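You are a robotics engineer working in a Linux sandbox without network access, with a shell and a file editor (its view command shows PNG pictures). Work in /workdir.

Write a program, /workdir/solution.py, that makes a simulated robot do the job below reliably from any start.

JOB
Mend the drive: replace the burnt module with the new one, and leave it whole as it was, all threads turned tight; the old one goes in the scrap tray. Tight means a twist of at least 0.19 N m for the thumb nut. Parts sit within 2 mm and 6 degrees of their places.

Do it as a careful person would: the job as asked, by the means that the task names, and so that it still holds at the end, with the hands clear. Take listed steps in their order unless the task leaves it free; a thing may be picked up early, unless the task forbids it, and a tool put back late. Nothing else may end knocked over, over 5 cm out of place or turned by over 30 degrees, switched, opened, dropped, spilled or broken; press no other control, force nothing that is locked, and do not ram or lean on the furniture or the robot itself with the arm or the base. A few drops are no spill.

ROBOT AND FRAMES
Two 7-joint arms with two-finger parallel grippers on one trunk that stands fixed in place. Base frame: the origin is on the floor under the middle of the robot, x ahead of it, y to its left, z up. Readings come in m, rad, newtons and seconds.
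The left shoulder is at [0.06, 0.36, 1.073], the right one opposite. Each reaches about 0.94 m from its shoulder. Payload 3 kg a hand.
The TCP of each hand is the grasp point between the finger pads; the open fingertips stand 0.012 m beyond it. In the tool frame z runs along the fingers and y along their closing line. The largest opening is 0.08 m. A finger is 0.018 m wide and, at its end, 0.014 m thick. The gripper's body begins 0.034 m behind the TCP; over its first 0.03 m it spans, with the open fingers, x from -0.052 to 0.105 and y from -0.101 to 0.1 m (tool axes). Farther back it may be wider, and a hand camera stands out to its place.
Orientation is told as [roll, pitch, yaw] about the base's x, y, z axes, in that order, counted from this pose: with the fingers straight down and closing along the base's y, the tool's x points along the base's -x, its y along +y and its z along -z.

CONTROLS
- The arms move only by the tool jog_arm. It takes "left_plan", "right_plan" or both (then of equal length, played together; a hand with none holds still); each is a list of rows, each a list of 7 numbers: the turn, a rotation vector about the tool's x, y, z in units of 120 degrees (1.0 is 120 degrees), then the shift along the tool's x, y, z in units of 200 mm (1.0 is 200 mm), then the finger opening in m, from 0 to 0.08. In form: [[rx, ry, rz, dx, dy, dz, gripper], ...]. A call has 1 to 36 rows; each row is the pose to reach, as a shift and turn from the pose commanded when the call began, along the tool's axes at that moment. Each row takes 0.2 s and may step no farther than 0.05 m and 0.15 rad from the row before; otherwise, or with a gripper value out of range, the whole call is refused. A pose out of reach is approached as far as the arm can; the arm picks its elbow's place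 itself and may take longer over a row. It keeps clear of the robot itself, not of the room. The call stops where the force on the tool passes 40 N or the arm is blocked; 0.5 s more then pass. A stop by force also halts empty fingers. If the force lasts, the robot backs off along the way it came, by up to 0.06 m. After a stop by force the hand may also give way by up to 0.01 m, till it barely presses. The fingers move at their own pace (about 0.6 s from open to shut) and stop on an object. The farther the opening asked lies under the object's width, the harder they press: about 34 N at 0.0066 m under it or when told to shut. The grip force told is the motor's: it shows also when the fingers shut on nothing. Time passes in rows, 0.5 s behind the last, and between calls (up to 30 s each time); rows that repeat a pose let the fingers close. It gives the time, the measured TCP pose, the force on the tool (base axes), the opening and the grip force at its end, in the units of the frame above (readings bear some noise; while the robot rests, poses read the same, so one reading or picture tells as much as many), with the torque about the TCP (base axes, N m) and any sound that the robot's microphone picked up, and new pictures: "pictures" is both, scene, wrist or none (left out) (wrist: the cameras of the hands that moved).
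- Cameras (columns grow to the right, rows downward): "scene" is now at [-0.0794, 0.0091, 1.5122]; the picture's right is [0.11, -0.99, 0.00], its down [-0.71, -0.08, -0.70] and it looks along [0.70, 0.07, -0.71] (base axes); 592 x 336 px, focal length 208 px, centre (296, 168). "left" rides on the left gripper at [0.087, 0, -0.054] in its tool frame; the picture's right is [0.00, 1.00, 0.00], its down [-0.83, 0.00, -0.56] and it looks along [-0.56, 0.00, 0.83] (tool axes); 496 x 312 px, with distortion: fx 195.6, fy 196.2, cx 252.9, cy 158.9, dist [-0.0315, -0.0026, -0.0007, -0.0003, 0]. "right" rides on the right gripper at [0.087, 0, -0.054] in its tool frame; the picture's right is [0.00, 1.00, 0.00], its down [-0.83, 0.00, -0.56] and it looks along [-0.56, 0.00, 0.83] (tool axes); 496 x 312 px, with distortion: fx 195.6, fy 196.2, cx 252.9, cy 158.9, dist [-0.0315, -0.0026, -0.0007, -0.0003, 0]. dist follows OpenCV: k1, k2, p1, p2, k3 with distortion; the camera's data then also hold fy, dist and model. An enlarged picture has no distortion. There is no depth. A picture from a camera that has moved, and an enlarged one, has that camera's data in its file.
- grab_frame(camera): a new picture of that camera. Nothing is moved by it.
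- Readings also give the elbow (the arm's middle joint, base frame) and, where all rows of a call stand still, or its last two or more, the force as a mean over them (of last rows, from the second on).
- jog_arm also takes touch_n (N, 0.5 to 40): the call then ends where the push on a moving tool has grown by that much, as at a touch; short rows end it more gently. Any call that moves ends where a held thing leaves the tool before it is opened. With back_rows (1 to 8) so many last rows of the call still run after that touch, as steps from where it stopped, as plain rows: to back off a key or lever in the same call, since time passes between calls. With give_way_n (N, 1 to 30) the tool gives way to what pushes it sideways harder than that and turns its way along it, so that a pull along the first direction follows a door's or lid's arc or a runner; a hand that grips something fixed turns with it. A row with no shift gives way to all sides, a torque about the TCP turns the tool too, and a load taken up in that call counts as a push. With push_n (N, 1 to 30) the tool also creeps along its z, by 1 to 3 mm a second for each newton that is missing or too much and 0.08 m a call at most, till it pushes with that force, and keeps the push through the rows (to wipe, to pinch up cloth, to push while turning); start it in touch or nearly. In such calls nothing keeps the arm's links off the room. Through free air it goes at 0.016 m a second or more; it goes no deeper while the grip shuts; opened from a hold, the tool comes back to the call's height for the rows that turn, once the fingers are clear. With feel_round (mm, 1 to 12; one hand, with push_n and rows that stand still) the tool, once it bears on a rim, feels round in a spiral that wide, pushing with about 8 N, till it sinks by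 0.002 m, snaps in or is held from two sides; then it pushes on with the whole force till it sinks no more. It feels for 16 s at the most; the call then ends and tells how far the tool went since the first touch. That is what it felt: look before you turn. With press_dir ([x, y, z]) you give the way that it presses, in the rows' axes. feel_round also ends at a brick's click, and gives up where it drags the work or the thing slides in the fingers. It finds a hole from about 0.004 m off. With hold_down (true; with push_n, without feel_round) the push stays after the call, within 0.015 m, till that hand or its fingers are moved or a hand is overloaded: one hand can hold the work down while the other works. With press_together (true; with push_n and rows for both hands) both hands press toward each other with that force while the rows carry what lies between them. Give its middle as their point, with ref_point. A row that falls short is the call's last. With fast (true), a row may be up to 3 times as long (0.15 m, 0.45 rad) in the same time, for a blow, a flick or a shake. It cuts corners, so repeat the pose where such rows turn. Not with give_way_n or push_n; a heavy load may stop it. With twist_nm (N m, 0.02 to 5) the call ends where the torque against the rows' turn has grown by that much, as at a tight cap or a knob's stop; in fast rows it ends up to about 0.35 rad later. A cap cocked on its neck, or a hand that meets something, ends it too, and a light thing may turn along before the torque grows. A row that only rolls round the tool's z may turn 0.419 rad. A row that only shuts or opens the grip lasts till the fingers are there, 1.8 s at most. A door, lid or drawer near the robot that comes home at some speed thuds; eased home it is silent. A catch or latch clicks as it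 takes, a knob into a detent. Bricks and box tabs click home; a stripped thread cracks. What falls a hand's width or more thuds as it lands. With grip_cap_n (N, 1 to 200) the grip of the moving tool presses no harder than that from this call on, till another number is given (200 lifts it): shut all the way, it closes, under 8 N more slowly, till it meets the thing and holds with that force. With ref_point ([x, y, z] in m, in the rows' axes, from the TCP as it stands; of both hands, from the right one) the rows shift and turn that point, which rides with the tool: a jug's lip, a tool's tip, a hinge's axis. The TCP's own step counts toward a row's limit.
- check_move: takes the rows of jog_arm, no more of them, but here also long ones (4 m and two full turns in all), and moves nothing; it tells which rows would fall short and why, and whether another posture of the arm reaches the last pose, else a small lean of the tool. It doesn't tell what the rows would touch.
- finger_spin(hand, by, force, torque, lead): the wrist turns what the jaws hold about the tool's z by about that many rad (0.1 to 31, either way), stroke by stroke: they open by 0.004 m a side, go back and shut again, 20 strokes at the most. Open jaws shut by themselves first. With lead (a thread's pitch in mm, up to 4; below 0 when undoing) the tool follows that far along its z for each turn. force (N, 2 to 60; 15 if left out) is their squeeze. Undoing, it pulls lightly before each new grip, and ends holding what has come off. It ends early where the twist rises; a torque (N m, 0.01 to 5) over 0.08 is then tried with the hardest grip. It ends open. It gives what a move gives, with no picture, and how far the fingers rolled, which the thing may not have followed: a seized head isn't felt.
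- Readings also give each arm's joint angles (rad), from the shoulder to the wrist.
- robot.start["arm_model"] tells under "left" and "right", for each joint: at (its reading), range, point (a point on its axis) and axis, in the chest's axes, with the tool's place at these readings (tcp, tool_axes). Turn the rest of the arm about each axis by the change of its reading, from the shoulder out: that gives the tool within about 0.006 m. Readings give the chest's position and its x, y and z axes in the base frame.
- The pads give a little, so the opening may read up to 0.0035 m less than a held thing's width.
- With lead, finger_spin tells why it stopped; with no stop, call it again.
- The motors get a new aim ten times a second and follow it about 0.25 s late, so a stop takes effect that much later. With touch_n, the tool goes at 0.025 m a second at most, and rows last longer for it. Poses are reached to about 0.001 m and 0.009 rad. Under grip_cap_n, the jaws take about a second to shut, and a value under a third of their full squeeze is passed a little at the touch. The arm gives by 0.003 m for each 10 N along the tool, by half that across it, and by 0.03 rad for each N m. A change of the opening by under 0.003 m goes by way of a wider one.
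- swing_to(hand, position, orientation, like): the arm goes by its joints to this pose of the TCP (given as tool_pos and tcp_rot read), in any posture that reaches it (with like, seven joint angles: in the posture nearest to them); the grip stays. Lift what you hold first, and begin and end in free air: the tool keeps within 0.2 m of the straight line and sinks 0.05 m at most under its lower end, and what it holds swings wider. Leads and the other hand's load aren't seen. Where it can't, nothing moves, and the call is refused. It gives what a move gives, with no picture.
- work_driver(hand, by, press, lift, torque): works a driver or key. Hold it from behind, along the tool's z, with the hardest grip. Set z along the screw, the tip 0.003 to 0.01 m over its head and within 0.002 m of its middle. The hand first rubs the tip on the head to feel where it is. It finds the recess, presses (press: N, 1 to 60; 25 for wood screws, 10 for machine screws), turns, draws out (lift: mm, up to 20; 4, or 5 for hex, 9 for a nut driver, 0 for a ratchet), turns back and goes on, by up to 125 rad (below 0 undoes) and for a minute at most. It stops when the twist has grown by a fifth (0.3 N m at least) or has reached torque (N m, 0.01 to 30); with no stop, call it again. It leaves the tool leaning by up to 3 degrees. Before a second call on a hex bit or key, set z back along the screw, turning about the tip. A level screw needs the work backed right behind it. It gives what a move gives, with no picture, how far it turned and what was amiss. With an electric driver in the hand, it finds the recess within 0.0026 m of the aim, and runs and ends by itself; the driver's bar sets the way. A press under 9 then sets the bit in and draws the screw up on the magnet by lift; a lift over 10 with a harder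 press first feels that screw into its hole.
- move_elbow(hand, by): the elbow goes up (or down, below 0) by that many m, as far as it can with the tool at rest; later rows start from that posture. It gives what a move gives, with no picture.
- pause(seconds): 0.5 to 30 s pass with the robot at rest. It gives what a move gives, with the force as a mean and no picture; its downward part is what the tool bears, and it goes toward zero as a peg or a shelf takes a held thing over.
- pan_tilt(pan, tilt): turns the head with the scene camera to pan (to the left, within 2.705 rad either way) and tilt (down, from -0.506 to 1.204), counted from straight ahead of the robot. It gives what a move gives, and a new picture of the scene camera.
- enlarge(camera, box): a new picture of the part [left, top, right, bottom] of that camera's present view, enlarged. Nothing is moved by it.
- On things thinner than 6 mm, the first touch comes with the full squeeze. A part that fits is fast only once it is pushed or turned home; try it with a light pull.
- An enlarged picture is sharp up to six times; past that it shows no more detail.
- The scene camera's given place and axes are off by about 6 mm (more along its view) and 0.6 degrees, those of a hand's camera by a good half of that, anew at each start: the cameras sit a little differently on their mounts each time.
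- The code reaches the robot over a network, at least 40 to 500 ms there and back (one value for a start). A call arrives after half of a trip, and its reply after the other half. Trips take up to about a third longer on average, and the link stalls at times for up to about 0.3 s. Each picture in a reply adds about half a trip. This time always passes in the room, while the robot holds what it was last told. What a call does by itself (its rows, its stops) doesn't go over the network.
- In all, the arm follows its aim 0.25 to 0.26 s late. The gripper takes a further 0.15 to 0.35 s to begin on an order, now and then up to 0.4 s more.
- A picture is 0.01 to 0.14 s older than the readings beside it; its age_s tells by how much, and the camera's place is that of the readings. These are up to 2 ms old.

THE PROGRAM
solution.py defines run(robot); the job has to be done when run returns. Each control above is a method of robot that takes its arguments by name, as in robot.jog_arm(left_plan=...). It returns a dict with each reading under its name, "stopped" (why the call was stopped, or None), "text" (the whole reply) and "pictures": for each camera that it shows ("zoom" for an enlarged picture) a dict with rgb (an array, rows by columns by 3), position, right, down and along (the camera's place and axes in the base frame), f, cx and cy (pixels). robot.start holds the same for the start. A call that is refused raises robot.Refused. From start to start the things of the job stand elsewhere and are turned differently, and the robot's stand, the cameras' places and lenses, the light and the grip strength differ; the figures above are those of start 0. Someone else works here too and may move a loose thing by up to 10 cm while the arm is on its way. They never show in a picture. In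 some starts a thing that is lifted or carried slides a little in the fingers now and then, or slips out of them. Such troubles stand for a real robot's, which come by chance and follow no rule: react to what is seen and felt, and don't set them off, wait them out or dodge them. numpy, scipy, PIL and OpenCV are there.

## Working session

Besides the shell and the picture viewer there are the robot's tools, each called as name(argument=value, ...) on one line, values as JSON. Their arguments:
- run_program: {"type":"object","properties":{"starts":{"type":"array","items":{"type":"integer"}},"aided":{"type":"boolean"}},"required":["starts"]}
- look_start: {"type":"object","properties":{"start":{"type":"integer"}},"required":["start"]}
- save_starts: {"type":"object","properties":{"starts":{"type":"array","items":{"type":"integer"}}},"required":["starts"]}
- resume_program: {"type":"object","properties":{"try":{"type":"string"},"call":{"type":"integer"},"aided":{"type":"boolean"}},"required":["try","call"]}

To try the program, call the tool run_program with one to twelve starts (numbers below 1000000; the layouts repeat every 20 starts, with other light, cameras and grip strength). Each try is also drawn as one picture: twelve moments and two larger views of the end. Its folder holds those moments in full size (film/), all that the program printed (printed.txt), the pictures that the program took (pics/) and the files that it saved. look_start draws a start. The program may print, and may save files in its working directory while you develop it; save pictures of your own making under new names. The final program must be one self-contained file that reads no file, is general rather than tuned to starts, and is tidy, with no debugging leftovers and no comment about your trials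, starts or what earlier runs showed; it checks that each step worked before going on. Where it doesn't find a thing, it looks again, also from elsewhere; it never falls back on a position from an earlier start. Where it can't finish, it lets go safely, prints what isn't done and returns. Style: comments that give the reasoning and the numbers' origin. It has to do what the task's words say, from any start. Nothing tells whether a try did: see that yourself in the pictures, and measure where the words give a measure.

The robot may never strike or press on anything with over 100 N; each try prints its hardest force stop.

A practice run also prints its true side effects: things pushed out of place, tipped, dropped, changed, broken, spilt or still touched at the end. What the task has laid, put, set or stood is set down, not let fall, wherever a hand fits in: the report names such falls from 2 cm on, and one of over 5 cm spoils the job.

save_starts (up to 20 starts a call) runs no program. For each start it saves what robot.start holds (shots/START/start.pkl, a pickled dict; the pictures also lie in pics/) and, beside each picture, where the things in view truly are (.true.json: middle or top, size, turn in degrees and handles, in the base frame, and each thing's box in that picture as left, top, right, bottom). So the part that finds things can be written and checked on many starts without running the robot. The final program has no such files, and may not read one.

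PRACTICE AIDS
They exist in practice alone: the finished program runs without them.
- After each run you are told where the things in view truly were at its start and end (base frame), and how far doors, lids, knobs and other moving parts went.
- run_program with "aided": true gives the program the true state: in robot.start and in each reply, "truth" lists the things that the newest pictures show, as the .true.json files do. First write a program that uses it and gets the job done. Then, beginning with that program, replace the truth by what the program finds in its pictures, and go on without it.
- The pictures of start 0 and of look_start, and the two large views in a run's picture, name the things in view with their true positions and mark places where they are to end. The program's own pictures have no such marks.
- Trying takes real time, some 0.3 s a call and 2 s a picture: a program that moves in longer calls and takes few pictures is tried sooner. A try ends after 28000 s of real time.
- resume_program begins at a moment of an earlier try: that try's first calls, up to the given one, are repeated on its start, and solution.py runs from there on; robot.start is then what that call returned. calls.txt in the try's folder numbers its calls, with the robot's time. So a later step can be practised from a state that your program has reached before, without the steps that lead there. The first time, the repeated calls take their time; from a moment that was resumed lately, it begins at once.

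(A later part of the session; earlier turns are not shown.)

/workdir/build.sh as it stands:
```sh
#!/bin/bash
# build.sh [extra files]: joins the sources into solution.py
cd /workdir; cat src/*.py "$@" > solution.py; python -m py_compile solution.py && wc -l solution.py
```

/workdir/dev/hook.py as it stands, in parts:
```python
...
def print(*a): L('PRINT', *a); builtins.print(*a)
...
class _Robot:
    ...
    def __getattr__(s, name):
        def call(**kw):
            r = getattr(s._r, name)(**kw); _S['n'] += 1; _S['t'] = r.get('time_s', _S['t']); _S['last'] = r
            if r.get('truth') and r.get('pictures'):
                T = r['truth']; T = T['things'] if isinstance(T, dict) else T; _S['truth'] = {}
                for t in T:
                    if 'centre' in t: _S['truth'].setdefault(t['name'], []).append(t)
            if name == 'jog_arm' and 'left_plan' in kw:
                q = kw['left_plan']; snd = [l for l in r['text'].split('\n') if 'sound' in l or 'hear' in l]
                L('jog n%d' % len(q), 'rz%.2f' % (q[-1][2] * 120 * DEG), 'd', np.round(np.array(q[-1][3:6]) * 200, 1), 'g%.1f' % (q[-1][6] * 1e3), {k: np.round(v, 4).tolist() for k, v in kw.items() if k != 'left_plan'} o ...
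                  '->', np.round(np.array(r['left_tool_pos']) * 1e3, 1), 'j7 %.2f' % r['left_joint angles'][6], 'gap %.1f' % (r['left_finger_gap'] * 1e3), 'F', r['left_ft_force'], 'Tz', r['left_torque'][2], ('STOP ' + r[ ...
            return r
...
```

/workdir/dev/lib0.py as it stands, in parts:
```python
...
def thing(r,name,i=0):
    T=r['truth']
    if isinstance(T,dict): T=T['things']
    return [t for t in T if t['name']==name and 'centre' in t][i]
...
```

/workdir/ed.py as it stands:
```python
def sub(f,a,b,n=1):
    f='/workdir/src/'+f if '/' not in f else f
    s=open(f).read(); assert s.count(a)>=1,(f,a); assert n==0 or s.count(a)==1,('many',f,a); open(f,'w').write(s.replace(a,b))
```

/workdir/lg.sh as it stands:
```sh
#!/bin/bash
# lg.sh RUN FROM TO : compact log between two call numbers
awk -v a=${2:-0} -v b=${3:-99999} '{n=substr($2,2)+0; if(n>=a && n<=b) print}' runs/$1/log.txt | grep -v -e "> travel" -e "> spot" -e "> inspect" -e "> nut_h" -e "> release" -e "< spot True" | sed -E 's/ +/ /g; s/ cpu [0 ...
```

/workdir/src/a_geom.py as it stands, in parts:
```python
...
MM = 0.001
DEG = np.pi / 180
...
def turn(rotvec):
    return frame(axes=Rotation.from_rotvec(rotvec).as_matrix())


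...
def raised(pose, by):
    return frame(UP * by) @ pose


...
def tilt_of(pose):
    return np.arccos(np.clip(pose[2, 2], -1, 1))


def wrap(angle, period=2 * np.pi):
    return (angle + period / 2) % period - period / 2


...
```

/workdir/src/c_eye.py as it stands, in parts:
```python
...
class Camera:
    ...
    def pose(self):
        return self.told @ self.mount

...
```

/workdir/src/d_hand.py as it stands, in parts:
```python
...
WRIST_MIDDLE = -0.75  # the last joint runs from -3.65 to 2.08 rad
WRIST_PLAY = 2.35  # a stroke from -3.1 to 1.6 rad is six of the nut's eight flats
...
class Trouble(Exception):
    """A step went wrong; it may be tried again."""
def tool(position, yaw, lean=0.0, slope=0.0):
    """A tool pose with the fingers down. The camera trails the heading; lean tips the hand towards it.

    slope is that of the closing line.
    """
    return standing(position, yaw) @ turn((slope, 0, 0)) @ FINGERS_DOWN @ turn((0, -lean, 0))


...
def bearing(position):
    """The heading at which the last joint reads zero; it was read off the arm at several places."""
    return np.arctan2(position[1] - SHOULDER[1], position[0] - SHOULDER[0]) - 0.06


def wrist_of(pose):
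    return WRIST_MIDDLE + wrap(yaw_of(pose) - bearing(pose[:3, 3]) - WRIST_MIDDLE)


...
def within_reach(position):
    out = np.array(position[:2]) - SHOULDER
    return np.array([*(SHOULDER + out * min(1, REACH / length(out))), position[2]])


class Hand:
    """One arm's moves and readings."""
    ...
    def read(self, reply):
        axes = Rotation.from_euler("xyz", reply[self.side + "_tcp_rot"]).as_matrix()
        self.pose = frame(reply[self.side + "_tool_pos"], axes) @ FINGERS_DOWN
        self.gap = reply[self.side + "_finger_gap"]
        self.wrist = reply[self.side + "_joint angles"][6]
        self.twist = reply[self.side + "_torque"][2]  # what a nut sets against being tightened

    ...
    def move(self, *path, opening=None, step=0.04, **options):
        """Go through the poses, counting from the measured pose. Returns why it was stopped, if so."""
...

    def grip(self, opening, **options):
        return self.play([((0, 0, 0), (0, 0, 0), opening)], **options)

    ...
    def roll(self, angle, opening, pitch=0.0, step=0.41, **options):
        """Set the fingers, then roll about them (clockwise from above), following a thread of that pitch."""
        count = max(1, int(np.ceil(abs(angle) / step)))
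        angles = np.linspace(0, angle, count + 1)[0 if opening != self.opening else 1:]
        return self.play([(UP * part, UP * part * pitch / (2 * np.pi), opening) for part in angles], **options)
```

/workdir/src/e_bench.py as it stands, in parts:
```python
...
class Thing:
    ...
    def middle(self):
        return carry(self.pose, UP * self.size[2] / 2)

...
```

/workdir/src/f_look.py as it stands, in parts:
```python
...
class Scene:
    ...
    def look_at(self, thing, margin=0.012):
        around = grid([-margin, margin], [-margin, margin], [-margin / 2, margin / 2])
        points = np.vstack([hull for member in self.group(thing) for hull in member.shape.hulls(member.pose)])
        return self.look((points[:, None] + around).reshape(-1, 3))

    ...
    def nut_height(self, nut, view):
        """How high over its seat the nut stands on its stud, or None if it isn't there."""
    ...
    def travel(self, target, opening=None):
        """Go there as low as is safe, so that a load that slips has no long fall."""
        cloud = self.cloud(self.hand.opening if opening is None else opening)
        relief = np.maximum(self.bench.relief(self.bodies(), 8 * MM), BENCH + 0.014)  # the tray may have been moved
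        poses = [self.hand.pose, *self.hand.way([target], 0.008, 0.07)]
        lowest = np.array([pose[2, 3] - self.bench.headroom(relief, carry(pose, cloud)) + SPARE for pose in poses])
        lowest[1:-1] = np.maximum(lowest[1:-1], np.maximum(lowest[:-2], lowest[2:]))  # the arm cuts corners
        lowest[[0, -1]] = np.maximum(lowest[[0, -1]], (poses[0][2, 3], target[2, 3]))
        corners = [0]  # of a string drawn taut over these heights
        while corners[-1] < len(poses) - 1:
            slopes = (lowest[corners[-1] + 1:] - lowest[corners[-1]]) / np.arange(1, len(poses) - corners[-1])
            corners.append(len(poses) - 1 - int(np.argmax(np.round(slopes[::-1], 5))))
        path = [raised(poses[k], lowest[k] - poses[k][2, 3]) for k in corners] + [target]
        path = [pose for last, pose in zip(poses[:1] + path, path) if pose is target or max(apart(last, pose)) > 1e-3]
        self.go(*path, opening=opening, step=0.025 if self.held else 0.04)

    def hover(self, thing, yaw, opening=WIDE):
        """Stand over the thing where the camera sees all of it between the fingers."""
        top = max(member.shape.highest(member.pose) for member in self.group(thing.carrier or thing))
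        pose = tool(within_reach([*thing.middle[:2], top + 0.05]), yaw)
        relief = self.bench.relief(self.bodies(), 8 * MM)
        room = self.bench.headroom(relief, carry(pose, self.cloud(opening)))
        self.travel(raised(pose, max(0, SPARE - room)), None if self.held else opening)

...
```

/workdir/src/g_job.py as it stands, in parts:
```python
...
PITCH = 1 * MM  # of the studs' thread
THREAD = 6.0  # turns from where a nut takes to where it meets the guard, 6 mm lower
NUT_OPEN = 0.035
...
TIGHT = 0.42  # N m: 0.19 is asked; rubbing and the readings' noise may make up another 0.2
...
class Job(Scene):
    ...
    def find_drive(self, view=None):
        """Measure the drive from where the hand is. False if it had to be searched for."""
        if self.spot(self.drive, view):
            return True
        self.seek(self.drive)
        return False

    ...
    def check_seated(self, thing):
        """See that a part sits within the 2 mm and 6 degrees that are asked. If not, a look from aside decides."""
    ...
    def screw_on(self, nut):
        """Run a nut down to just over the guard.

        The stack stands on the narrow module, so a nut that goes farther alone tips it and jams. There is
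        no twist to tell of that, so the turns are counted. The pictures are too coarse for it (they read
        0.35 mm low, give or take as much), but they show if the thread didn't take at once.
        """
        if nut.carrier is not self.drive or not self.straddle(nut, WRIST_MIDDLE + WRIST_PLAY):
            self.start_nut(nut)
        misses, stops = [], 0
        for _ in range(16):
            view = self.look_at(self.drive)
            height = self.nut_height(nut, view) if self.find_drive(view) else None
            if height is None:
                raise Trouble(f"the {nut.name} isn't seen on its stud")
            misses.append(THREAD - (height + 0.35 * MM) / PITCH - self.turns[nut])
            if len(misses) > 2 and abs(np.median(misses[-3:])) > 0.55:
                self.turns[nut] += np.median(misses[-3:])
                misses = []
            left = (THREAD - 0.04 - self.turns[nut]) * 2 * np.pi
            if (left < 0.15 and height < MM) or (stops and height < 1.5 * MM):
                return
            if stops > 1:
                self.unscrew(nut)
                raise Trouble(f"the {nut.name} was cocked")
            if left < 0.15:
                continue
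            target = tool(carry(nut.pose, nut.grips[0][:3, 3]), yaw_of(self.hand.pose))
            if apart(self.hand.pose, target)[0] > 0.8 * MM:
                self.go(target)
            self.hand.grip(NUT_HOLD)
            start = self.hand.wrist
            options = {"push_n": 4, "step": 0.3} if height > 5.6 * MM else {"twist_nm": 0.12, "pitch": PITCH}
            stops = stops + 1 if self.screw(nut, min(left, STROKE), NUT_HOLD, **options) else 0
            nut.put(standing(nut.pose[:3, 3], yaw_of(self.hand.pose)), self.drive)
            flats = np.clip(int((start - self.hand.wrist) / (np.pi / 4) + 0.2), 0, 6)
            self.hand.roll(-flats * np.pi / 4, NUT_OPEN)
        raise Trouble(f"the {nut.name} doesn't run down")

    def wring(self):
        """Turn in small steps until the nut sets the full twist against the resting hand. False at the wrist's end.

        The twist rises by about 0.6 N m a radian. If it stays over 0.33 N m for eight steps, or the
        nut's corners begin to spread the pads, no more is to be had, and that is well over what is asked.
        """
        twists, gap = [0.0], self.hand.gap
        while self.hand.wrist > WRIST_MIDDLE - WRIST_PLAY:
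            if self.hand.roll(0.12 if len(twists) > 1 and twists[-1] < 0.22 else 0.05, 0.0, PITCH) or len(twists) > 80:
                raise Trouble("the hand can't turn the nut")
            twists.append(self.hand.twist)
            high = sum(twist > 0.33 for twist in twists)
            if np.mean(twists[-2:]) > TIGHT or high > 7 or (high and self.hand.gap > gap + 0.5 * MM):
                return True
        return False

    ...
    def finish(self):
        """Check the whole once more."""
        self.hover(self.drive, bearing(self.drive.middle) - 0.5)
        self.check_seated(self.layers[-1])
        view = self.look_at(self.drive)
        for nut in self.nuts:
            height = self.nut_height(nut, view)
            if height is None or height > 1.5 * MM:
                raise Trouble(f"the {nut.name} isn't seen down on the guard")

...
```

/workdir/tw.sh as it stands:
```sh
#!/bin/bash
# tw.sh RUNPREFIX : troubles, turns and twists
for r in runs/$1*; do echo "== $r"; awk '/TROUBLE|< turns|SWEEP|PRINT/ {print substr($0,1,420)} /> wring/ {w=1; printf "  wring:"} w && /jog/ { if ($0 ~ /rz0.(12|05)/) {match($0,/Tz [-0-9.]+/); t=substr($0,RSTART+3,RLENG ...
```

```bash
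cd /workdir; ./lg.sh 036_start15 345 424 | grep -e "rz[1-9]" -e "rz-[1-9]" -e nut_height -e turns -e "rz0.12" -e "rz0.05" | cut -c1-170
```

```text
737.5 #345 jog n16 rz-1.58 d [45.5 -97.2 -91.5] g0.0 -> [607.3 23.5 864.6] j7 2.07 gap 23.3 F [-0.4, -0.2, -0.5] Tz -0.02 
762.5 #357 jog n16 rz4.71 d [0. 0. 0.] g0.0 {'push_n': 4, 'ref_point': [0.0005, 0.0, 0.0]} -> [608. 25.1 843.8] j7 -2.54 gap 23.3 F [4.1, -1.0, 0.7] Tz -0.05 
766.7 #358 jog n13 rz-4.71 d [-0. -0. -0.] g35.0 {'ref_point': [0.0005, 0.0, 0.0]} -> [607.8 25.2 842.7] j7 1.88 gap 35.2 F [0.3, 0.6, -0.3] Tz -0.03 
766.7 #358 < turns 0.75
766.7 #359 < nut_height 0.005245605992711511 (607.4 26.1 828.2 y147.5 t0.0) ERR [-0.6 0.1 -0.3] y-21.5 tilt 0
774.3 #362 jog n12 rz4.71 d [0. 0. 0.7] g20.5 {'twist_nm': 0.12} -> [607. 26.3 843.2] j7 -2.54 gap 23.5 F [-1.4, 2.7, 1.5] Tz -0.04 
777.8 #363 jog n11 rz-3.93 d [-0. -0. -0.] g35.0 -> [606.9 25.6 844.] j7 1.18 gap 34.9 F [0.6, -0.3, -0.4] Tz 0.0 
777.8 #364 < nut_height 0.0046488498887024 (607.1 26.6 827.6 y146.9 t0.0) ERR [0.1 0.6 0.1] y-22.1 tilt 0
785.5 #367 jog n12 rz4.71 d [0. 0. 0.7] g20.5 {'twist_nm': 0.12} -> [607. 27.1 842.8] j7 -3.31 gap 23.5 F [-2.5, 4.0, -0.8] Tz 0.0 
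788.8 #368 jog n11 rz-3.93 d [-0. -0. -0.] g35.0 -> [606.8 27.1 841.9] j7 0.46 gap 34.8 F [-0.3, 0.4, 0.6] Tz -0.02 
788.8 #369 < nut_height 0.003949409407618898 (607.3 27.2 826.9 y102.3 t0.0) ERR [0.3 0.2 0.4] y22.3 tilt 0
796.2 #371 jog n12 rz4.71 d [0. 0. 0.7] g20.5 {'twist_nm': 0.12} -> [606.8 26.7 842.] j7 -3.65 gap 23.8 F [-2.3, -0.1, -0.1] Tz -0.01 
799.7 #372 jog n11 rz-3.93 d [-0. -0. -0.] g35.0 -> [607.2 26.4 841.8] j7 0.28 gap 34.6 F [-0.9, -0.2, 0.5] Tz 0.09 
799.7 #373 < nut_height 0.0030439933374314387 (607.2 26.9 826.0 y80.3 t0.0) ERR [0.2 -0.1 0.5] y22.3 tilt 0
806.3 #375 jog n12 rz4.71 d [0. 0. 0.7] g20.5 {'twist_nm': 0.12} -> [606.9 27.8 841.3] j7 -3.65 gap 23.7 F [-1.1, 4.2, -0.4] Tz 0.0 
809.8 #376 jog n11 rz-3.93 d [-0. -0. -0.] g35.0 -> [607.7 26.7 841.] j7 0.26 gap 34.9 F [0.9, -1.2, 0.5] Tz 0.01 
809.8 #377 < nut_height 0.0022928336886088863 (607.0 27.2 825.3 y80.1 t0.0) ERR [0. 0.2 -0.2] y22.1 tilt 0
816.3 #379 jog n12 rz4.71 d [0. 0. 0.7] g20.5 {'twist_nm': 0.12} -> [607.2 27.7 840.4] j7 -3.65 gap 23.6 F [-0.7, 2.4, -0.9] Tz -0.03 
819.8 #380 jog n11 rz-3.93 d [-0. -0. -0.] g35.0 -> [607.8 27. 840.] j7 0.27 gap 34.6 F [0.4, -0.3, 0.8] Tz 0.0 
819.8 #381 < nut_height 0.0016968299310485824 (607.3 27.1 824.7 y80.1 t0.0) ERR [0.3 0.1 0.2] y22.1 tilt 0
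826.3 #383 jog n12 rz4.71 d [0. 0. 0.7] g20.5 {'twist_nm': 0.12} -> [607.4 27.4 839.5] j7 -3.65 gap 23.8 F [-1.4, 3.1, 0.9] Tz -0.04 
829.8 #384 jog n11 rz-3.93 d [-0. -0. -0.] g35.0 -> [607.8 26.9 839.5] j7 0.28 gap 34.8 F [0.0, 0.0, -0.3] Tz -0.03 
829.8 #385 < nut_height 0.0010542275648848243 (607.4 27.2 824.1 y80.3 t0.0) ERR [0.4 0.2 -0.4] y22.3 tilt 0
837.6 #387 jog n12 rz4.71 d [0. 0. 0.7] g20.5 {'twist_nm': 0.12} -> [607.7 27.3 839.] j7 -3.64 gap 23.8 F [-0.6, 3.1, 0.8] Tz -0.04 
841.0 #388 jog n11 rz-3.93 d [-0. -0. -0.] g35.0 -> [607.5 27. 839.8] j7 0.29 gap 34.6 F [-0.4, -0.2, -0.8] Tz -0.04 
841.0 #389 < nut_height 0.0004552377878330738 (607.6 27.0 823.5 y80.3 t0.0) ERR [-0.4 0. -0.] y22.3 tilt 0
847.1 #391 jog n9 rz3.28 d [0. 0. 0.5] g20.5 {'twist_nm': 0.12} -> [607.4 27. 839.8] j7 -0.97 gap 23.6 F [-0.5, -0.3, 0.9] Tz 0.06 STOP stopped in row 4 (left hand): the 
849.0 #393 < nut_height 0.0003177129419379421 (607.6 27.3 823.3 y-126.3 t0.0) ERR [-0.4 0.3 -0.2] y-22.3 tilt 0
849.0 #393 < turns 5.637
856.2 #397 jog n1 rz0.05 d [0. 0. 0.] g0.0 -> [607.5 27. 839.] j7 -0.24 gap 23.4 F [-1.9, 2.2, 8.3] Tz 0.07 
857.3 #398 jog n1 rz0.12 d [0. 0. 0.] g0.0 -> [607.5 27. 838.9] j7 -0.36 gap 23.4 F [-1.4, 2.0, 7.9] Tz 0.07 
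858.5 #399 jog n1 rz0.12 d [0. 0. 0.] g0.0 -> [607.5 27.1 838.9] j7 -0.48 gap 23.4 F [0.3, -1.4, 6.9] Tz 0.08 
859.6 #400 jog n1 rz0.12 d [0. 0. 0.] g0.0 -> [607.5 27.1 838.9] j7 -0.59 gap 23.4 F [-1.3, 1.5, 8.1] Tz 0.05 
860.7 #401 jog n1 rz0.12 d [0. 0. 0.] g0.0 -> [607.5 27.1 838.9] j7 -0.72 gap 23.4 F [-2.0, 2.2, 8.3] Tz 0.08 
861.8 #402 jog n1 rz0.12 d [0. 0. 0.] g0.0 -> [607.5 27.1 838.9] j7 -0.84 gap 23.4 F [-2.1, 3.2, 7.6] Tz 0.14 
862.9 #403 jog n1 rz0.12 d [0. 0. 0.] g0.0 -> [607.5 27.1 838.8] j7 -0.96 gap 23.4 F [-1.9, 1.6, 6.6] Tz 0.11 
864.0 #404 jog n1 rz0.12 d [0. 0. 0.] g0.0 -> [607.5 27. 838.8] j7 -1.08 gap 23.4 F [-1.6, 3.4, 5.8] Tz 0.09 
865.1 #405 jog n1 rz0.12 d [0. 0. 0.] g0.0 -> [607.5 27. 838.8] j7 -1.20 gap 23.4 F [-1.2, 1.5, 6.0] Tz 0.11 
866.6 #406 jog n1 rz0.12 d [0. 0. 0.] g0.0 -> [607.5 27.1 838.8] j7 -1.31 gap 23.4 F [-0.4, 0.7, 6.1] Tz 0.18 
867.7 #407 jog n1 rz0.12 d [0. 0. 0.] g0.0 -> [607.5 27. 838.7] j7 -1.43 gap 23.4 F [-2.3, 1.7, 6.9] Tz 0.16 
868.8 #408 jog n1 rz0.12 d [0. 0. 0.] g0.0 -> [607.5 27. 838.7] j7 -1.55 gap 23.4 F [-1.8, 0.8, 6.5] Tz 0.11 
869.9 #409 jog n1 rz0.12 d [0. 0. 0.] g0.0 -> [607.5 27. 838.7] j7 -1.67 gap 23.4 F [-0.5, 0.3, 7.1] Tz 0.1 
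871.0 #410 jog n1 rz0.12 d [0. 0. 0.] g0.0 -> [607.5 27. 838.7] j7 -1.79 gap 23.4 F [-2.9, 4.9, 7.5] Tz 0.13 
872.2 #411 jog n1 rz0.12 d [0. 0. 0.] g0.0 -> [607.5 27. 838.7] j7 -1.91 gap 23.4 F [-1.4, 0.9, 7.3] Tz 0.14 
873.3 #412 jog n1 rz0.12 d [0. 0. 0.] g0.0 -> [607.5 27. 838.6] j7 -2.03 gap 23.4 F [-2.2, 3.8, 6.2] Tz 0.2 
874.4 #413 jog n1 rz0.12 d [0. 0. 0.] g0.0 -> [607.5 27. 838.6] j7 -2.15 gap 23.4 F [-2.6, 0.9, 6.2] Tz 0.21 
875.5 #414 jog n1 rz0.12 d [0. 0. 0.] g0.0 -> [607.5 27. 838.6] j7 -2.27 gap 23.4 F [1.4, -0.9, 6.5] Tz 0.17 
876.7 #415 jog n1 rz0.12 d [0. 0. 0.] g0.0 -> [607.5 27. 838.5] j7 -2.38 gap 23.4 F [0.5, 0.4, 6.5] Tz 0.23 
877.7 #416 jog n1 rz0.05 d [0. 0. 0.] g0.0 -> [607.5 27.1 838.5] j7 -2.44 gap 23.4 F [1.2, -0.5, 4.8] Tz 0.25 
878.8 #417 jog n1 rz0.05 d [0. 0. 0.] g0.0 -> [607.4 27.1 838.4] j7 -2.49 gap 23.4 F [1.8, -1.4, 4.8] Tz 0.29 
879.9 #418 jog n1 rz0.05 d [0. 0. 0.] g0.0 -> [607.5 27. 838.4] j7 -2.52 gap 23.7 F [-1.9, 1.5, 6.3] Tz 0.6 
887.6 #422 jog n12 rz1.25 d [-25.4 67.4 -10.6] g60.0 -> [547.8 -11. 880.1] j7 -3.64 gap 59.5 F [0.9, 0.2, -0.3] Tz 0.0 
887.6 #423 < nut_height -0.0005060954090519987 (547.4 -11.3 822.5 y161.6 t0.0) ERR [0.4 0.7 -0.] y-22.4 tilt 0
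```

```bash
cd /workdir; cp -r src old/c8; cat > dev/x_elbow.py <<'E'
def _run(robot):
    hand = Hand(robot, 'left')
    def show(tag, r):
        hand.read(r); builtins.print(tag, np.round(r['left_joint angles'], 2), 'elbow', r['left_elbow'], 'tcp', r['left_tool_pos'], 'model %.2f' % wrist_of(hand.pose), 'drift %.2f' % wrap(hand.wrist - wrist_of(hand.pose)), r.get('stopped'), 't', r['time_s'])
    show('start', robot.start)
    hand.move(raised(hand.pose, 0.05)); show('up', _S['last'])
    r = robot.move_elbow(hand='left', by=0.3); show('elbow+', r); builtins.print(r['text'][:300])
    try:
        r = robot.move_elbow(hand='left', by=0.3); show('elbow+', r); builtins.print(r['text'][:300])
    except robot.Refused as e: builtins.print('refused', e)
    for w in (1.6, -0.75, -3.1, -0.75):
        hand.move(tool(hand.pose[:3, 3], bearing(hand.pose[:3, 3]) + w)); show('w%.1f' % w, _S['last'])
E
./build.sh dev/hook.py dev/x_elbow.py
```

```text
1933 solution.py
```

resume_program(try="036_start11", call=444)

```text
start 11: the program ran to its end; ended at 856 s after 8 calls; force stops 0; side effects: none; picture: runs/037_start11/film.png
truly, at the start (base frame, m): motor drive middle [0.597, 0.07, 0.787], turned -163.0 degrees; new module middle [0.355, -0.074, 0.755], turned -54.0 degrees; drive heat sink middle [0.597, 0.07, 0.786], turned -163.0 degrees; drive fan middle [0.597, 0.07, 0.805], turned -163.0 degrees; finger guard middle [0.597, 0.07, 0.818], turned -163.0 degrees; thumb nut middle [0.632, 0.081, 0.83], turned -163.0 degrees; thumb nut middle [0.563, 0.059, 0.83], turned -163.0 degrees; scrap tray top [0.561, -0.139, 0.744], turned -13.0 degrees; scrap tray middle [0.561, -0.139, 0.752], turned -13.0 degrees; spares plate middle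 [0.355, -0.074, 0.744], turned -144.0 degrees; motor drive leaflet middle [0.832, -0.15, 0.873], turned -133.0 degrees
truly, at the end (base frame, m): motor drive middle [0.595, 0.073, 0.787], turned -160.0 degrees; new module middle [0.595, 0.073, 0.767], turned -159.0 degrees; drive heat sink middle [0.595, 0.073, 0.786], turned -160.0 degrees; drive fan middle [0.595, 0.073, 0.805], turned -160.0 degrees; finger guard middle [0.595, 0.073, 0.818], turned -160.0 degrees; thumb nut middle [0.629, 0.085, 0.83], turned -56.0 degrees; thumb nut middle [0.562, 0.061, 0.83], turned -175.0 degrees; burnt module middle [0.558, -0.139, 0.751], turned 169.0 degrees; scrap tray top [0.561, -0.139, 0.744], turned -13.0 degrees; scrap tray middle [0.561, -0.139, 0.752], turned -13.0 degrees; motor drive leaflet middle [0.832, -0.15, 0.873], turned -133.0 degrees; mini reel middle [0.919, 0.214, 0.793], turned -135.0 degrees; placer nozzle middle [0.868, 0.3, 0.769], turned -135.0 degrees; spares plate middle [0.355, -0.074, 0.744], turned -144.0 degrees; mini reel middle [0.943, 0.238, 0.793], turned -135.0 degrees; reel stand middle [0.933, 0.272, 0.751], turned -135.0 degrees
start [-0.62  1.32  1.41  1.8  -1.36  1.36 -1.07] elbow [0.3591, 0.4761, 1.1375] tcp [0.6288, 0.0855, 0.8693] model -1.70 drift 0.62 None t 830.4
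up [-0.64  1.28  1.49  1.79 -1.3   1.43 -1.08] elbow [0.3554, 0.4791, 1.1568] tcp [0.6285, 0.0845, 0.918] model -1.69 drift 0.61 None t 831.5
elbow+ [ 0.08  0.46  0.4   1.88 -0.23  0.84 -1.61] elbow [0.2663, 0.3113, 1.3209] tcp [0.6289, 0.084, 0.919] model -1.69 drift 0.09 None t 833.8
time_s: 833.8
left_tool_pos: [0.6289, 0.084, 0.919]
left_tcp_rot: [0.002, -0.002, -2.204]
left_ft_force: [0.0, -1.2, -0.5]
left_torque: [0.03, 0.02, -0.02]
left_finger_gap: 0.08
left_gripper_force: 0.1
left_joint angles: [0.08, 0.463, 0.401, 1.885, -0.232, 0.84, -1.606]
left_elbow: [0.2663, 0.3113, 
elbow+ [ 0.08  0.46  0.4   1.88 -0.24  0.84 -1.6 ] elbow [0.2663, 0.3113, 1.3209] tcp [0.629, 0.0846, 0.9181] model -1.70 drift 0.09 None t 834.8
time_s: 834.8
left_tool_pos: [0.629, 0.0846, 0.9181]
left_tcp_rot: [0.002, -0.002, -2.206]
left_ft_force: [0.3, 0.5, -0.2]
left_torque: [-0.01, 0.01, -0.01]
left_finger_gap: 0.08
left_gripper_force: 0.0
left_joint angles: [0.08, 0.464, 0.401, 1.885, -0.236, 0.838, -1.604]
left_elbow: [0.2663, 0.3113
w1.6 [ 0.56  0.44 -0.12  1.88  0.06  0.82  1.5 ] elbow [0.2394, 0.2568, 1.3249] tcp [0.6299, 0.0841, 0.9174] model 1.60 drift -0.10 None t 841.6
w-0.8 [ 0.24  0.44  0.23  1.89 -0.12  0.83 -0.74] elbow [0.257, 0.2923, 1.3257] tcp [0.6291, 0.0848, 0.9178] model -0.76 drift 0.02 None t 846.2
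w-3.1 [-0.12  0.52  0.62  1.88 -0.39  0.87 -2.92] elbow [0.2773, 0.3378, 1.315] tcp [0.6297, 0.0848, 0.9172] model -3.11 drift 0.19 None t 850.9
w-0.8 [ 0.23  0.44  0.24  1.89 -0.13  0.83 -0.71] elbow [0.2589, 0.2923, 1.3205] tcp [0.6291, 0.085, 0.9178] model -0.74 drift 0.03 None t 855.6
```

```bash
cd /workdir; python - <<'E'
from ed import sub
sub('d_hand.py', '''    def grip(self, opening, **options):''', '''    def straighten(self):
        """At a joint's end the arm swings its elbow out and stays so, but the headings count on a high elbow."""
        if tilt_of(self.pose) > 155 * DEG and abs(wrap(self.wrist - wrist_of(self.pose))) > 0.4:
            self.read(self.robot.move_elbow(hand=self.side, by=0.3))

    def grip(self, opening, **options):''')
sub('f_look.py', '''        cloud = self.cloud(self.hand.opening if opening is None else opening)
''', '''        self.hand.straighten()
        cloud = self.cloud(self.hand.opening if opening is None else opening)
''')
sub('f_look.py', '''        pose = tool(within_reach([*thing.middle[:2], top + 0.05]), yaw)
''', '''        place = within_reach([*thing.middle[:2], top + 0.05])
        wrist = np.clip(wrap(yaw - bearing(place) - WRIST_MIDDLE), -WRIST_PLAY - 0.3, WRIST_PLAY + 0.3)
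        pose = tool(place, bearing(place) + WRIST_MIDDLE + wrist)
''')
sub('g_job.py', '''        no twist to tell of that, so the turns are counted. The pictures are too coarse for it (they read
        0.35 mm low, give or take as much), but they show if the thread didn't take at once.''',
'''        no twist to tell of that, so the turns are counted. The pictures, good to some 0.6 mm, are too
        coarse for it, but they show if the count is out by a whole turn.''')
sub('g_job.py', '''            misses.append(THREAD - (height + 0.35 * MM) / PITCH - self.turns[nut])
            if len(misses) > 2 and abs(np.median(misses[-3:])) > 0.55:''', '''            misses.append(THREAD - height / PITCH - self.turns[nut])
            if len(misses) > 2 and abs(np.median(misses[-3:])) > 1.1:''')
sub('g_job.py', '''            if (left < 0.15 and height < MM) or (stops and height < 1.5 * MM):
                return
''', '''            if height < 1.5 * MM and (left < 0.15 or stops):
                return
''')
sub('g_job.py', '''            start = self.hand.wrist
            options''', '''            before = self.turns[nut]
            options''')
sub('g_job.py', '''            flats = np.clip(int((start - self.hand.wrist) / (np.pi / 4) + 0.2), 0, 6)
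            self.hand.roll(-flats * np.pi / 4, NUT_OPEN)''', '''            flats = int(8 * (self.turns[nut] - before) + 0.2)
            self.hand.roll(-flats * np.pi / 4, NUT_OPEN)''')
sub('g_job.py', '''            if np.mean(twists[-2:]) > TIGHT or high > 7 or (high and self.hand.gap > gap + 0.5 * MM):''',
'''            if high > 7 or (high > 1 and (np.mean(twists[-2:]) > TIGHT or self.hand.gap > gap + 0.5 * MM)):''')
sub('g_job.py', '''        self.hover(self.drive, bearing(self.drive.middle) - 0.5)
        self.check_seated(self.layers[-1])''', '''        self.check_seated(self.layers[-1])''')
E
sed -i "s/            if name == 'jog_arm' and 'left_plan' in kw:/            if name == 'move_elbow': L('ELBOW', r['left_joint angles'])\n            if name == 'jog_arm' and 'left_plan' in kw:/" dev/hook.py
sed -i 's/TROUBLE|< turns|SWEEP|PRINT/TROUBLE|< turns|SWEEP|PRINT [^T]|PRINT The|ELBOW|Traceback/' tw.sh
grep -n "def check_seated" -A 16 src/g_job.py; cat dev/inject.py; ./build.sh dev/hook.py dev/x_end.py
```

```text
362:    def check_seated(self, thing):
363-        """See that a part sits within the 2 mm and 6 degrees that are asked. If not, a look from aside decides."""
364-        believed = thing.local
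365-        for swing in (0, np.copysign(0.7, WRIST_MIDDLE - self.hand.wrist)):
366-            self.hover(thing, yaw_of(self.hand.pose) + swing)
367-            view = self.look_at(self.drive)
368-            if not self.find_drive(view):
369-                view = self.look_at(self.drive)
370-            thing.local = believed
371-            if self.spot(thing, view):
372-                distance, angle = apart(thing.local, thing.seat)
373-                if distance < 1.9 * MM and abs(wrap(angle, np.pi)) < 5 * DEG:
374-                    return
375-        raise Trouble(f"the {thing.name} isn't seen in its place")
376-
377-    # ------------------------------------------------------------ the nuts
378-


# ---- practice only: let go of the load now and then, and put beliefs off as if things had been moved
_PLANS = [dict(drop={'first nut': (0.5, 1), 'second nut': (0.3, 2), 'fan': (0.3, 1)}, move=['new module', 'scrap tray']),
          dict(drop={'finger guard': (0.3, 2), 'heat sink': (0.3, 2)}, move=['first nut', 'fan'])]
_rng = None; _drops = {}; _plan = None
def _init(self):
    global _rng, _plan
    if _rng is None:
        _rng = np.random.default_rng(int(abs(self.lens['position'][1]) * 1e4) + 1); _plan = _PLANS[_rng.integers(len(_PLANS))]; L('PLAN', _plan)
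_go = Scene.go
def _go2(self, *path, **options):
    _init(self); t = self.held; D = _plan['drop']
    if t and t.name in D and _drops.get(t.name, 0) < D[t.name][1] and apart(self.hand.pose, path[-1])[0] > 0.008 and _rng.random() < D[t.name][0]:
        _drops[t.name] = _drops.get(t.name, 0) + 1
        poses = self.hand.way(path, 0.005, 0.05); k = _rng.integers(len(poses) // 3, len(poses))
        self.hand.move(*poses[k % 4:k + 1:4], step=0.03)
        L('INJECT drop', t.name, _p(t.pose)); self.hand.grip(self.hand.gap + 0.004); self.hand.move(raised(self.hand.pose, 0.012), step=0.004); self.hand.gap = 0.0
        self.check_load()
    return _go(self, *path, **options)
Scene.go = _go2
def _shift(self, t):
    _init(self)
    if t.name in _plan['move'] and t.carrier is None and not t.lost:
        _plan['move'].remove(t.name); a = _rng.uniform(0, 6.28); d = _rng.uniform(0.03, 0.1)
        t.put(frame((d * np.cos(a), d * np.sin(a), 0)) @ t.pose @ turn(UP * _rng.uniform(-0.3, 0.3))); L('INJECT move', t.name, round(d, 3), _p(t.pose))
_pick = Job.pick
def _pick2(self, thing, *a):
    _shift(self, thing); _pick(self, thing, *a)
    if thing is self.burnt: _shift(self, self.tray)
    if thing.name == 'fan' and a: _shift(self, self.drive)
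Job.pick = _pick2
1995 solution.py
```

```bash
cd /workdir; python - <<'E'
from ed import sub
sub('g_job.py', '''        """Check the whole once more."""
        self.check_seated(self.layers[-1])
        view = self.look_at(self.drive)
        for nut in self.nuts:
            height = self.nut_height(nut, view)
            if height is None or height > 1.5 * MM:
                raise Trouble(f"the {nut.name} isn't seen down on the guard")
''', '''        """Check the whole once more. A finger may hide a nut, so there are looks from other sides."""
        self.check_seated(self.layers[-1])
        nuts = self.nuts
        for wrist in (0, 1.5, -1.5):
            self.hover(self.drive, bearing(self.drive.middle) + WRIST_MIDDLE + wrist)
            view = self.look_at(self.drive)
            if self.find_drive(view):
                heights = [self.nut_height(nut, view) for nut in nuts]
                nuts = [nut for nut, height in zip(nuts, heights) if height is None or height > 1.5 * MM]
            if not nuts:
                return
        raise Trouble(f"the {nuts[0].name} isn't seen down on the guard")
''')
E
./build.sh dev/hook.py dev/x_end.py
```

```text
2000 solution.py
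```

run_program(starts=[31,35,26,39,23,25,28,30], aided=true)

```text
start 31: the program ran to its end; ended at 955 s after 439 calls; force stops 0; side effects: none; picture: runs/038_start31/film.png
truly, at the start (base frame, m): motor drive middle [0.597, 0.07, 0.787], turned -163.0 degrees; new module middle [0.355, -0.074, 0.755], turned -54.0 degrees; drive heat sink middle [0.597, 0.07, 0.786], turned -163.0 degrees; drive fan middle [0.597, 0.07, 0.805], turned -163.0 degrees; finger guard middle [0.597, 0.07, 0.818], turned -163.0 degrees; thumb nut middle [0.632, 0.081, 0.83], turned -163.0 degrees; thumb nut middle [0.563, 0.059, 0.83], turned -163.0 degrees; scrap tray top [0.561, -0.139, 0.744], turned -13.0 degrees; motor drive leaflet middle [0.832, -0.15, 0.873], turned -133.0 degrees; scrap tray middle [0.561, -0.139, 0.752], turned -13.0 degrees; placer nozzle middle [0.868, 0.301, 0.769], turned -135.0 degrees; mini reel middle [0.919, 0.214, 0.793], turned -135.0 degrees; placer nozzle middle [0.904, 0.337, 0.769], turned -135.0 degrees; mini reel middle [0.943, 0.238, 0.793], turned -135.0 degrees; reel stand middle [0.933, 0.272, 0.751], turned -135.0 degrees; mini reel middle [0.967, 0.262, 0.793], turned -135.0 degrees
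truly, at the end (base frame, m): motor drive middle [0.595, 0.069, 0.787], turned -163.0 degrees; new module middle [0.595, 0.069, 0.767], turned -163.0 degrees; drive heat sink middle [0.595, 0.069, 0.786], turned -163.0 degrees; drive fan middle [0.594, 0.069, 0.805], turned -163.0 degrees; finger guard middle [0.594, 0.069, 0.818], turned -163.0 degrees; thumb nut middle [0.629, 0.08, 0.83], turned 39.0 degrees; thumb nut middle [0.56, 0.058, 0.83], turned 154.0 degrees; burnt module middle [0.561, -0.14, 0.751], turned 167.0 degrees; scrap tray top [0.561, -0.139, 0.744], turned -13.0 degrees; scrap tray middle [0.561, -0.139, 0.752], turned -13.0 degrees; spares plate middle [0.355, -0.074, 0.744], turned -144.0 degrees; motor drive leaflet middle [0.832, -0.15, 0.873], turned -133.0 degrees; mini reel middle [0.919, 0.214, 0.793], turned -135.0 degrees; placer nozzle middle [0.868, 0.301, 0.769], turned -135.0 degrees; mini reel middle [0.943, 0.238, 0.793], turned -135.0 degrees; reel stand middle [0.933, 0.272, 0.751], turned -135.0 degrees
The drive is mended, both nuts are tight and the burnt module lies in the scrap tray.

start 35: the program ran to its end; ended at 1032 s after 514 calls; force stops 0; side effects: none; picture: runs/038_start35/film.png
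truly, at the start (base frame, m): motor drive middle [0.582, 0.004, 0.787], turned -146.0 degrees; new module middle [0.471, -0.131, 0.755], turned -39.0 degrees; drive heat sink middle [0.582, 0.004, 0.786], turned -146.0 degrees; drive fan middle [0.582, 0.004, 0.805], turned -146.0 degrees; finger guard middle [0.582, 0.004, 0.818], turned -146.0 degrees; thumb nut middle [0.612, 0.025, 0.83], turned -146.0 degrees; thumb nut middle [0.552, -0.016, 0.83], turned -146.0 degrees; scrap tray top [0.55, -0.208, 0.744], turned -111.0 degrees; scrap tray middle [0.55, -0.208, 0.752], turned -111.0 degrees; spares plate middle [0.471, -0.131, 0.744], turned -129.0 degrees; motor drive leaflet middle [0.891, -0.14, 0.873], turned -132.0 degrees
truly, at the end (base frame, m): motor drive middle [0.58, 0.005, 0.787], turned -144.0 degrees; drive heat sink middle [0.581, 0.005, 0.786], turned -144.0 degrees; drive fan middle [0.581, 0.005, 0.805], turned -144.0 degrees; finger guard middle [0.581, 0.005, 0.818], turned -144.0 degrees; thumb nut middle [0.61, 0.026, 0.83], turned 75.0 degrees; thumb nut middle [0.551, -0.016, 0.83], turned -153.0 degrees; burnt module middle [0.551, -0.209, 0.751], turned -141.0 degrees; scrap tray top [0.55, -0.208, 0.744], turned -111.0 degrees; spares plate middle [0.471, -0.131, 0.744], turned -129.0 degrees; scrap tray middle [0.55, -0.208, 0.752], turned -111.0 degrees; motor drive leaflet middle [0.891, -0.14, 0.873], turned -132.0 degrees
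Trying again, as the burnt module slipped out of the fingers.
Trying again, as the heat sink slipped out of the fingers.
The drive is mended, both nuts are tight and the burnt module lies in the scrap tray.

start 26: the program ran to its end; ended at 849 s after 465 calls; force stops 0; side effects: none; picture: runs/038_start26/film.png
truly, at the start (base frame, m): motor drive middle [0.667, 0.054, 0.787], turned -160.0 degrees; new module middle [0.523, -0.071, 0.755], turned -32.0 degrees; drive heat sink middle [0.667, 0.054, 0.786], turned -160.0 degrees; drive fan middle [0.667, 0.054, 0.805], turned -160.0 degrees; finger guard middle [0.667, 0.054, 0.818], turned -160.0 degrees; thumb nut middle [0.701, 0.066, 0.83], turned -160.0 degrees; thumb nut middle [0.633, 0.041, 0.83], turned -160.0 degrees; scrap tray top [0.601, -0.191, 0.744], turned -135.0 degrees; scrap tray middle [0.601, -0.191, 0.752], turned -135.0 degrees; spares plate middle [0.523, -0.071, 0.744], turned -122.0 degrees; motor drive leaflet middle [0.88, -0.172, 0.873], turned -137.0 degrees
truly, at the end (base frame, m): motor drive middle [0.666, 0.058, 0.787], turned -159.0 degrees; new module middle [0.666, 0.058, 0.767], turned -159.0 degrees; drive heat sink middle [0.666, 0.058, 0.786], turned -159.0 degrees; drive fan middle [0.666, 0.057, 0.805], turned -159.0 degrees; finger guard middle [0.665, 0.057, 0.818], turned -159.0 degrees; thumb nut middle [0.699, 0.07, 0.83], turned 17.0 degrees; thumb nut middle [0.632, 0.045, 0.83], turned 5.0 degrees; burnt module middle [0.601, -0.189, 0.751], turned -135.0 degrees; scrap tray top [0.601, -0.191, 0.744], turned -135.0 degrees; spares plate middle [0.523, -0.071, 0.744], turned -122.0 degrees; motor drive leaflet middle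 [0.88, -0.172, 0.873], turned -137.0 degrees; scrap tray middle [0.601, -0.191, 0.752], turned -135.0 degrees; mini reel middle [0.989, 0.214, 0.793], turned -135.0 degrees; placer nozzle middle [0.938, 0.3, 0.769], turned -135.0 degrees; mini reel middle [1.013, 0.238, 0.793], turned -135.0 degrees; reel stand middle [1.003, 0.272, 0.751], turned -135.0 degrees
The drive is mended, both nuts are tight and the burnt module lies in the scrap tray.

start 39: the program ran to its end; ended at 1265 s after 564 calls; force stops 0; side effects: none; picture: runs/038_start39/film.png
truly, at the start (base frame, m): motor drive middle [0.774, 0.065, 0.787], turned -161.0 degrees; new module middle [0.467, -0.109, 0.755], turned -41.0 degrees; drive heat sink middle [0.774, 0.065, 0.786], turned -161.0 degrees; drive fan middle [0.774, 0.065, 0.805], turned -161.0 degrees; finger guard middle [0.774, 0.065, 0.818], turned -161.0 degrees; thumb nut middle [0.808, 0.077, 0.83], turned -161.0 degrees; thumb nut middle [0.74, 0.053, 0.83], turned -161.0 degrees; scrap tray top [0.701, -0.124, 0.744], turned 22.0 degrees; spares plate middle [0.467, -0.109, 0.744], turned -131.0 degrees; scrap tray middle [0.701, -0.124, 0.752], turned 22.0 degrees; motor drive leaflet middle [0.909, -0.206, 0.873], turned -132.0 degrees
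truly, at the end (base frame, m): motor drive middle [0.754, 0.071, 0.787], turned -160.0 degrees; new module middle [0.754, 0.071, 0.767], turned -160.0 degrees; drive heat sink middle [0.754, 0.071, 0.786], turned -160.0 degrees; drive fan middle [0.754, 0.071, 0.805], turned -160.0 degrees; finger guard middle [0.754, 0.071, 0.818], turned -160.0 degrees; thumb nut middle [0.788, 0.083, 0.83], turned 44.0 degrees; thumb nut middle [0.72, 0.059, 0.83], turned -55.0 degrees; burnt module middle [0.701, -0.12, 0.751], turned -166.0 degrees; scrap tray top [0.701, -0.124, 0.744], turned 22.0 degrees; scrap tray middle [0.701, -0.124, 0.752], turned 22.0 degrees; mini reel middle [0.989, 0.143, 0.793], turned -135.0 degrees; motor drive leaflet middle [0.909, -0.206, 0.873], turned -132.0 degrees; spares plate middle [0.467, -0.109, 0.744], turned -131.0 degrees; reel stand middle [1.003, 0.201, 0.751], turned -135.0 degrees
Trying again, as the burnt module can't be laid in the tray from this grip.
Trying again, as the heat sink slipped out of the fingers.
Trying again, as the arm was stopped: the pose is out of reach.
Trying again, as the arm was stopped: the pose is out of reach.
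The drive is mended, both nuts are tight and the burnt module lies in the scrap tray.

start 23: the program ran to its end; ended at 749 s after 436 calls; force stops 0; side effects: none; picture: runs/038_start23/film.png
truly, at the start (base frame, m): motor drive middle [0.768, 0.138, 0.787], turned -129.0 degrees; new module middle [0.445, 0.008, 0.755], turned -60.0 degrees; drive heat sink middle [0.768, 0.138, 0.786], turned -129.0 degrees; drive fan middle [0.768, 0.138, 0.805], turned -129.0 degrees; finger guard middle [0.768, 0.138, 0.818], turned -129.0 degrees; thumb nut middle [0.791, 0.166, 0.83], turned -129.0 degrees; thumb nut middle [0.746, 0.11, 0.83], turned -129.0 degrees; burnt module middle [0.768, 0.138, 0.767], turned -129.0 degrees; scrap tray top [0.558, -0.093, 0.744], turned 166.0 degrees; scrap tray middle [0.558, -0.093, 0.752], turned 166.0 degrees; motor drive leaflet middle [0.798, -0.119, 0.873], turned -135.0 degrees; spares plate middle [0.445, 0.008, 0.744], turned -150.0 degrees
truly, at the end (base frame, m): motor drive middle [0.767, 0.139, 0.787], turned -128.0 degrees; new module middle [0.767, 0.139, 0.767], turned -128.0 degrees; drive heat sink middle [0.767, 0.139, 0.786], turned -128.0 degrees; drive fan middle [0.767, 0.139, 0.805], turned -128.0 degrees; finger guard middle [0.767, 0.139, 0.818], turned -128.0 degrees; thumb nut middle [0.789, 0.167, 0.83], turned 94.0 degrees; thumb nut middle [0.745, 0.111, 0.83], turned 103.0 degrees; burnt module middle [0.558, -0.093, 0.751], turned 166.0 degrees; scrap tray top [0.558, -0.093, 0.744], turned 166.0 degrees; mini reel middle [0.919, 0.285, 0.793], turned -135.0 degrees; mini reel middle [0.943, 0.309, 0.793], turned -135.0 degrees; placer nozzle middle [0.868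, 0.371, 0.769], turned -135.0 degrees; mini reel middle [0.967, 0.333, 0.793], turned -135.0 degrees; reel stand middle [0.933, 0.343, 0.751], turned -135.0 degrees; motor drive leaflet middle [0.798, -0.119, 0.873], turned -135.0 degrees; placer nozzle middle [0.904, 0.408, 0.769], turned -135.0 degrees
The drive is mended, both nuts are tight and the burnt module lies in the scrap tray.

start 25: the program ran to its end; ended at 761 s after 440 calls; force stops 0; side effects: none; picture: runs/038_start25/film.png
truly, at the start (base frame, m): motor drive middle [0.745, 0.137, 0.787], turned -90.0 degrees; new module middle [0.505, -0.022, 0.755], turned -41.0 degrees; drive heat sink middle [0.745, 0.137, 0.786], turned -90.0 degrees; drive fan middle [0.745, 0.137, 0.805], turned -90.0 degrees; finger guard middle [0.745, 0.137, 0.818], turned -90.0 degrees; thumb nut middle [0.745, 0.173, 0.83], turned -90.0 degrees; thumb nut middle [0.745, 0.101, 0.83], turned -90.0 degrees; burnt module middle [0.745, 0.137, 0.767], turned -90.0 degrees; scrap tray top [0.601, -0.12, 0.744], turned -135.0 degrees; scrap tray middle [0.601, -0.12, 0.752], turned -135.0 degrees; motor drive leaflet middle [0.874, -0.086, 0.873], turned -134.0 degrees; spares plate middle [0.505, -0.022, 0.744], turned -131.0 degrees
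truly, at the end (base frame, m): motor drive middle [0.739, 0.138, 0.787], turned -91.0 degrees; new module middle [0.739, 0.137, 0.767], turned -91.0 degrees; drive heat sink middle [0.739, 0.138, 0.786], turned -91.0 degrees; drive fan middle [0.739, 0.138, 0.805], turned -91.0 degrees; finger guard middle [0.739, 0.138, 0.818], turned -91.0 degrees; thumb nut middle [0.74, 0.174, 0.83], turned 132.0 degrees; thumb nut middle [0.738, 0.102, 0.83], turned -14.0 degrees; burnt module middle [0.601, -0.12, 0.751], turned -120.0 degrees; scrap tray top [0.601, -0.12, 0.744], turned -135.0 degrees; motor drive leaflet middle [0.874, -0.086, 0.873], turned -134.0 degrees; scrap tray middle [0.601, -0.12, 0.752], turned -135.0 degrees; spares plate middle [0.505, -0.022, 0.744], turned -131.0 degrees; mini reel middle [0.989, 0.285, 0.793], turned -135.0 degrees; placer nozzle middle [0.938, 0.371, 0.769], turned -135.0 degrees; mini reel middle [1.013, 0.309, 0.793], turned -135.0 degrees; reel stand middle [1.003, 0.343, 0.751], turned -135.0 degrees
The drive is mended, both nuts are tight and the burnt module lies in the scrap tray.

start 28: the program ran to its end; ended at 755 s after 452 calls; force stops 0; side effects: none; picture: runs/038_start28/film.png
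truly, at the start (base frame, m): motor drive middle [0.77, 0.065, 0.787], turned -123.0 degrees; new module middle [0.488, -0.151, 0.755], turned -44.0 degrees; drive heat sink middle [0.77, 0.065, 0.786], turned -123.0 degrees; drive fan middle [0.77, 0.065, 0.805], turned -123.0 degrees; finger guard middle [0.77, 0.065, 0.818], turned -123.0 degrees; thumb nut middle [0.79, 0.095, 0.83], turned -123.0 degrees; thumb nut middle [0.75, 0.035, 0.83], turned -123.0 degrees; scrap tray top [0.614, -0.187, 0.744], turned 66.0 degrees; spares plate middle [0.488, -0.151, 0.744], turned -134.0 degrees; scrap tray middle [0.614, -0.187, 0.752], turned 66.0 degrees
truly, at the end (base frame, m): motor drive middle [0.771, 0.063, 0.787], turned -122.0 degrees; new module middle [0.771, 0.064, 0.767], turned -122.0 degrees; drive heat sink middle [0.771, 0.064, 0.786], turned -122.0 degrees; drive fan middle [0.771, 0.064, 0.805], turned -122.0 degrees; finger guard middle [0.771, 0.064, 0.818], turned -122.0 degrees; thumb nut middle [0.79, 0.094, 0.83], turned 86.0 degrees; thumb nut middle [0.752, 0.033, 0.83], turned -102.0 degrees; burnt module middle [0.615, -0.189, 0.751], turned -114.0 degrees; scrap tray top [0.614, -0.187, 0.744], turned 66.0 degrees; mini reel middle [0.954, 0.179, 0.793], turned -135.0 degrees; motor drive leaflet middle [0.833, -0.225, 0.873], turned -135.0 degrees; scrap tray middle [0.614, -0.187, 0.752], turned 66.0 degrees; mini reel middle [0.978, 0.203, 0.793], turned -135.0 degrees; placer nozzle middle [0.903, 0.265, 0.769], turned -135.0 degrees; reel stand middle [0.968, 0.237, 0.751], turned -135.0 degrees; mini reel middle [1.002, 0.227, 0.793], turned -135.0 degrees
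The drive is mended, both nuts are tight and the burnt module lies in the scrap tray.

start 30: the program ran to its end; ended at 858 s after 450 calls; force stops 0; side effects: none; picture: runs/038_start30/film.png
truly, at the start (base frame, m): motor drive middle [0.701, 0.069, 0.787], turned -134.0 degrees; new module middle [0.439, -0.028, 0.755], turned -44.0 degrees; drive heat sink middle [0.701, 0.069, 0.786], turned -134.0 degrees; drive fan middle [0.701, 0.069, 0.805], turned -134.0 degrees; finger guard middle [0.701, 0.069, 0.818], turned -134.0 degrees; thumb nut middle [0.726, 0.095, 0.83], turned -134.0 degrees; thumb nut middle [0.677, 0.043, 0.83], turned -134.0 degrees; burnt module middle [0.701, 0.069, 0.767], turned -134.0 degrees; scrap tray top [0.601, -0.12, 0.744], turned -135.0 degrees; scrap tray middle [0.601, -0.12, 0.752], turned -135.0 degrees; motor drive leaflet middle [0.84, -0.134, 0.873], turned -135.0 degrees; spares plate middle [0.439, -0.028, 0.744], turned -134.0 degrees
truly, at the end (base frame, m): motor drive middle [0.699, 0.07, 0.787], turned -134.0 degrees; new module middle [0.699, 0.07, 0.767], turned -134.0 degrees; drive heat sink middle [0.699, 0.07, 0.786], turned -134.0 degrees; drive fan middle [0.699, 0.07, 0.805], turned -134.0 degrees; finger guard middle [0.699, 0.07, 0.818], turned -134.0 degrees; thumb nut middle [0.724, 0.096, 0.83], turned 107.0 degrees; thumb nut middle [0.674, 0.044, 0.83], turned 94.0 degrees; burnt module middle [0.602, -0.121, 0.751], turned -134.0 degrees; scrap tray top [0.601, -0.12, 0.744], turned -135.0 degrees; motor drive leaflet middle [0.84, -0.134, 0.873], turned -135.0 degrees; scrap tray middle [0.601, -0.12, 0.752], turned -135.0 degrees; mini reel middle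 [0.989, 0.285, 0.793], turned -135.0 degrees; spares plate middle [0.439, -0.028, 0.744], turned -134.0 degrees; placer nozzle middle [0.938, 0.371, 0.769], turned -135.0 degrees; mini reel middle [1.013, 0.309, 0.793], turned -135.0 degrees; reel stand middle [1.003, 0.343, 0.751], turned -135.0 degrees
The drive is mended, both nuts are tight and the burnt module lies in the scrap tray.
```

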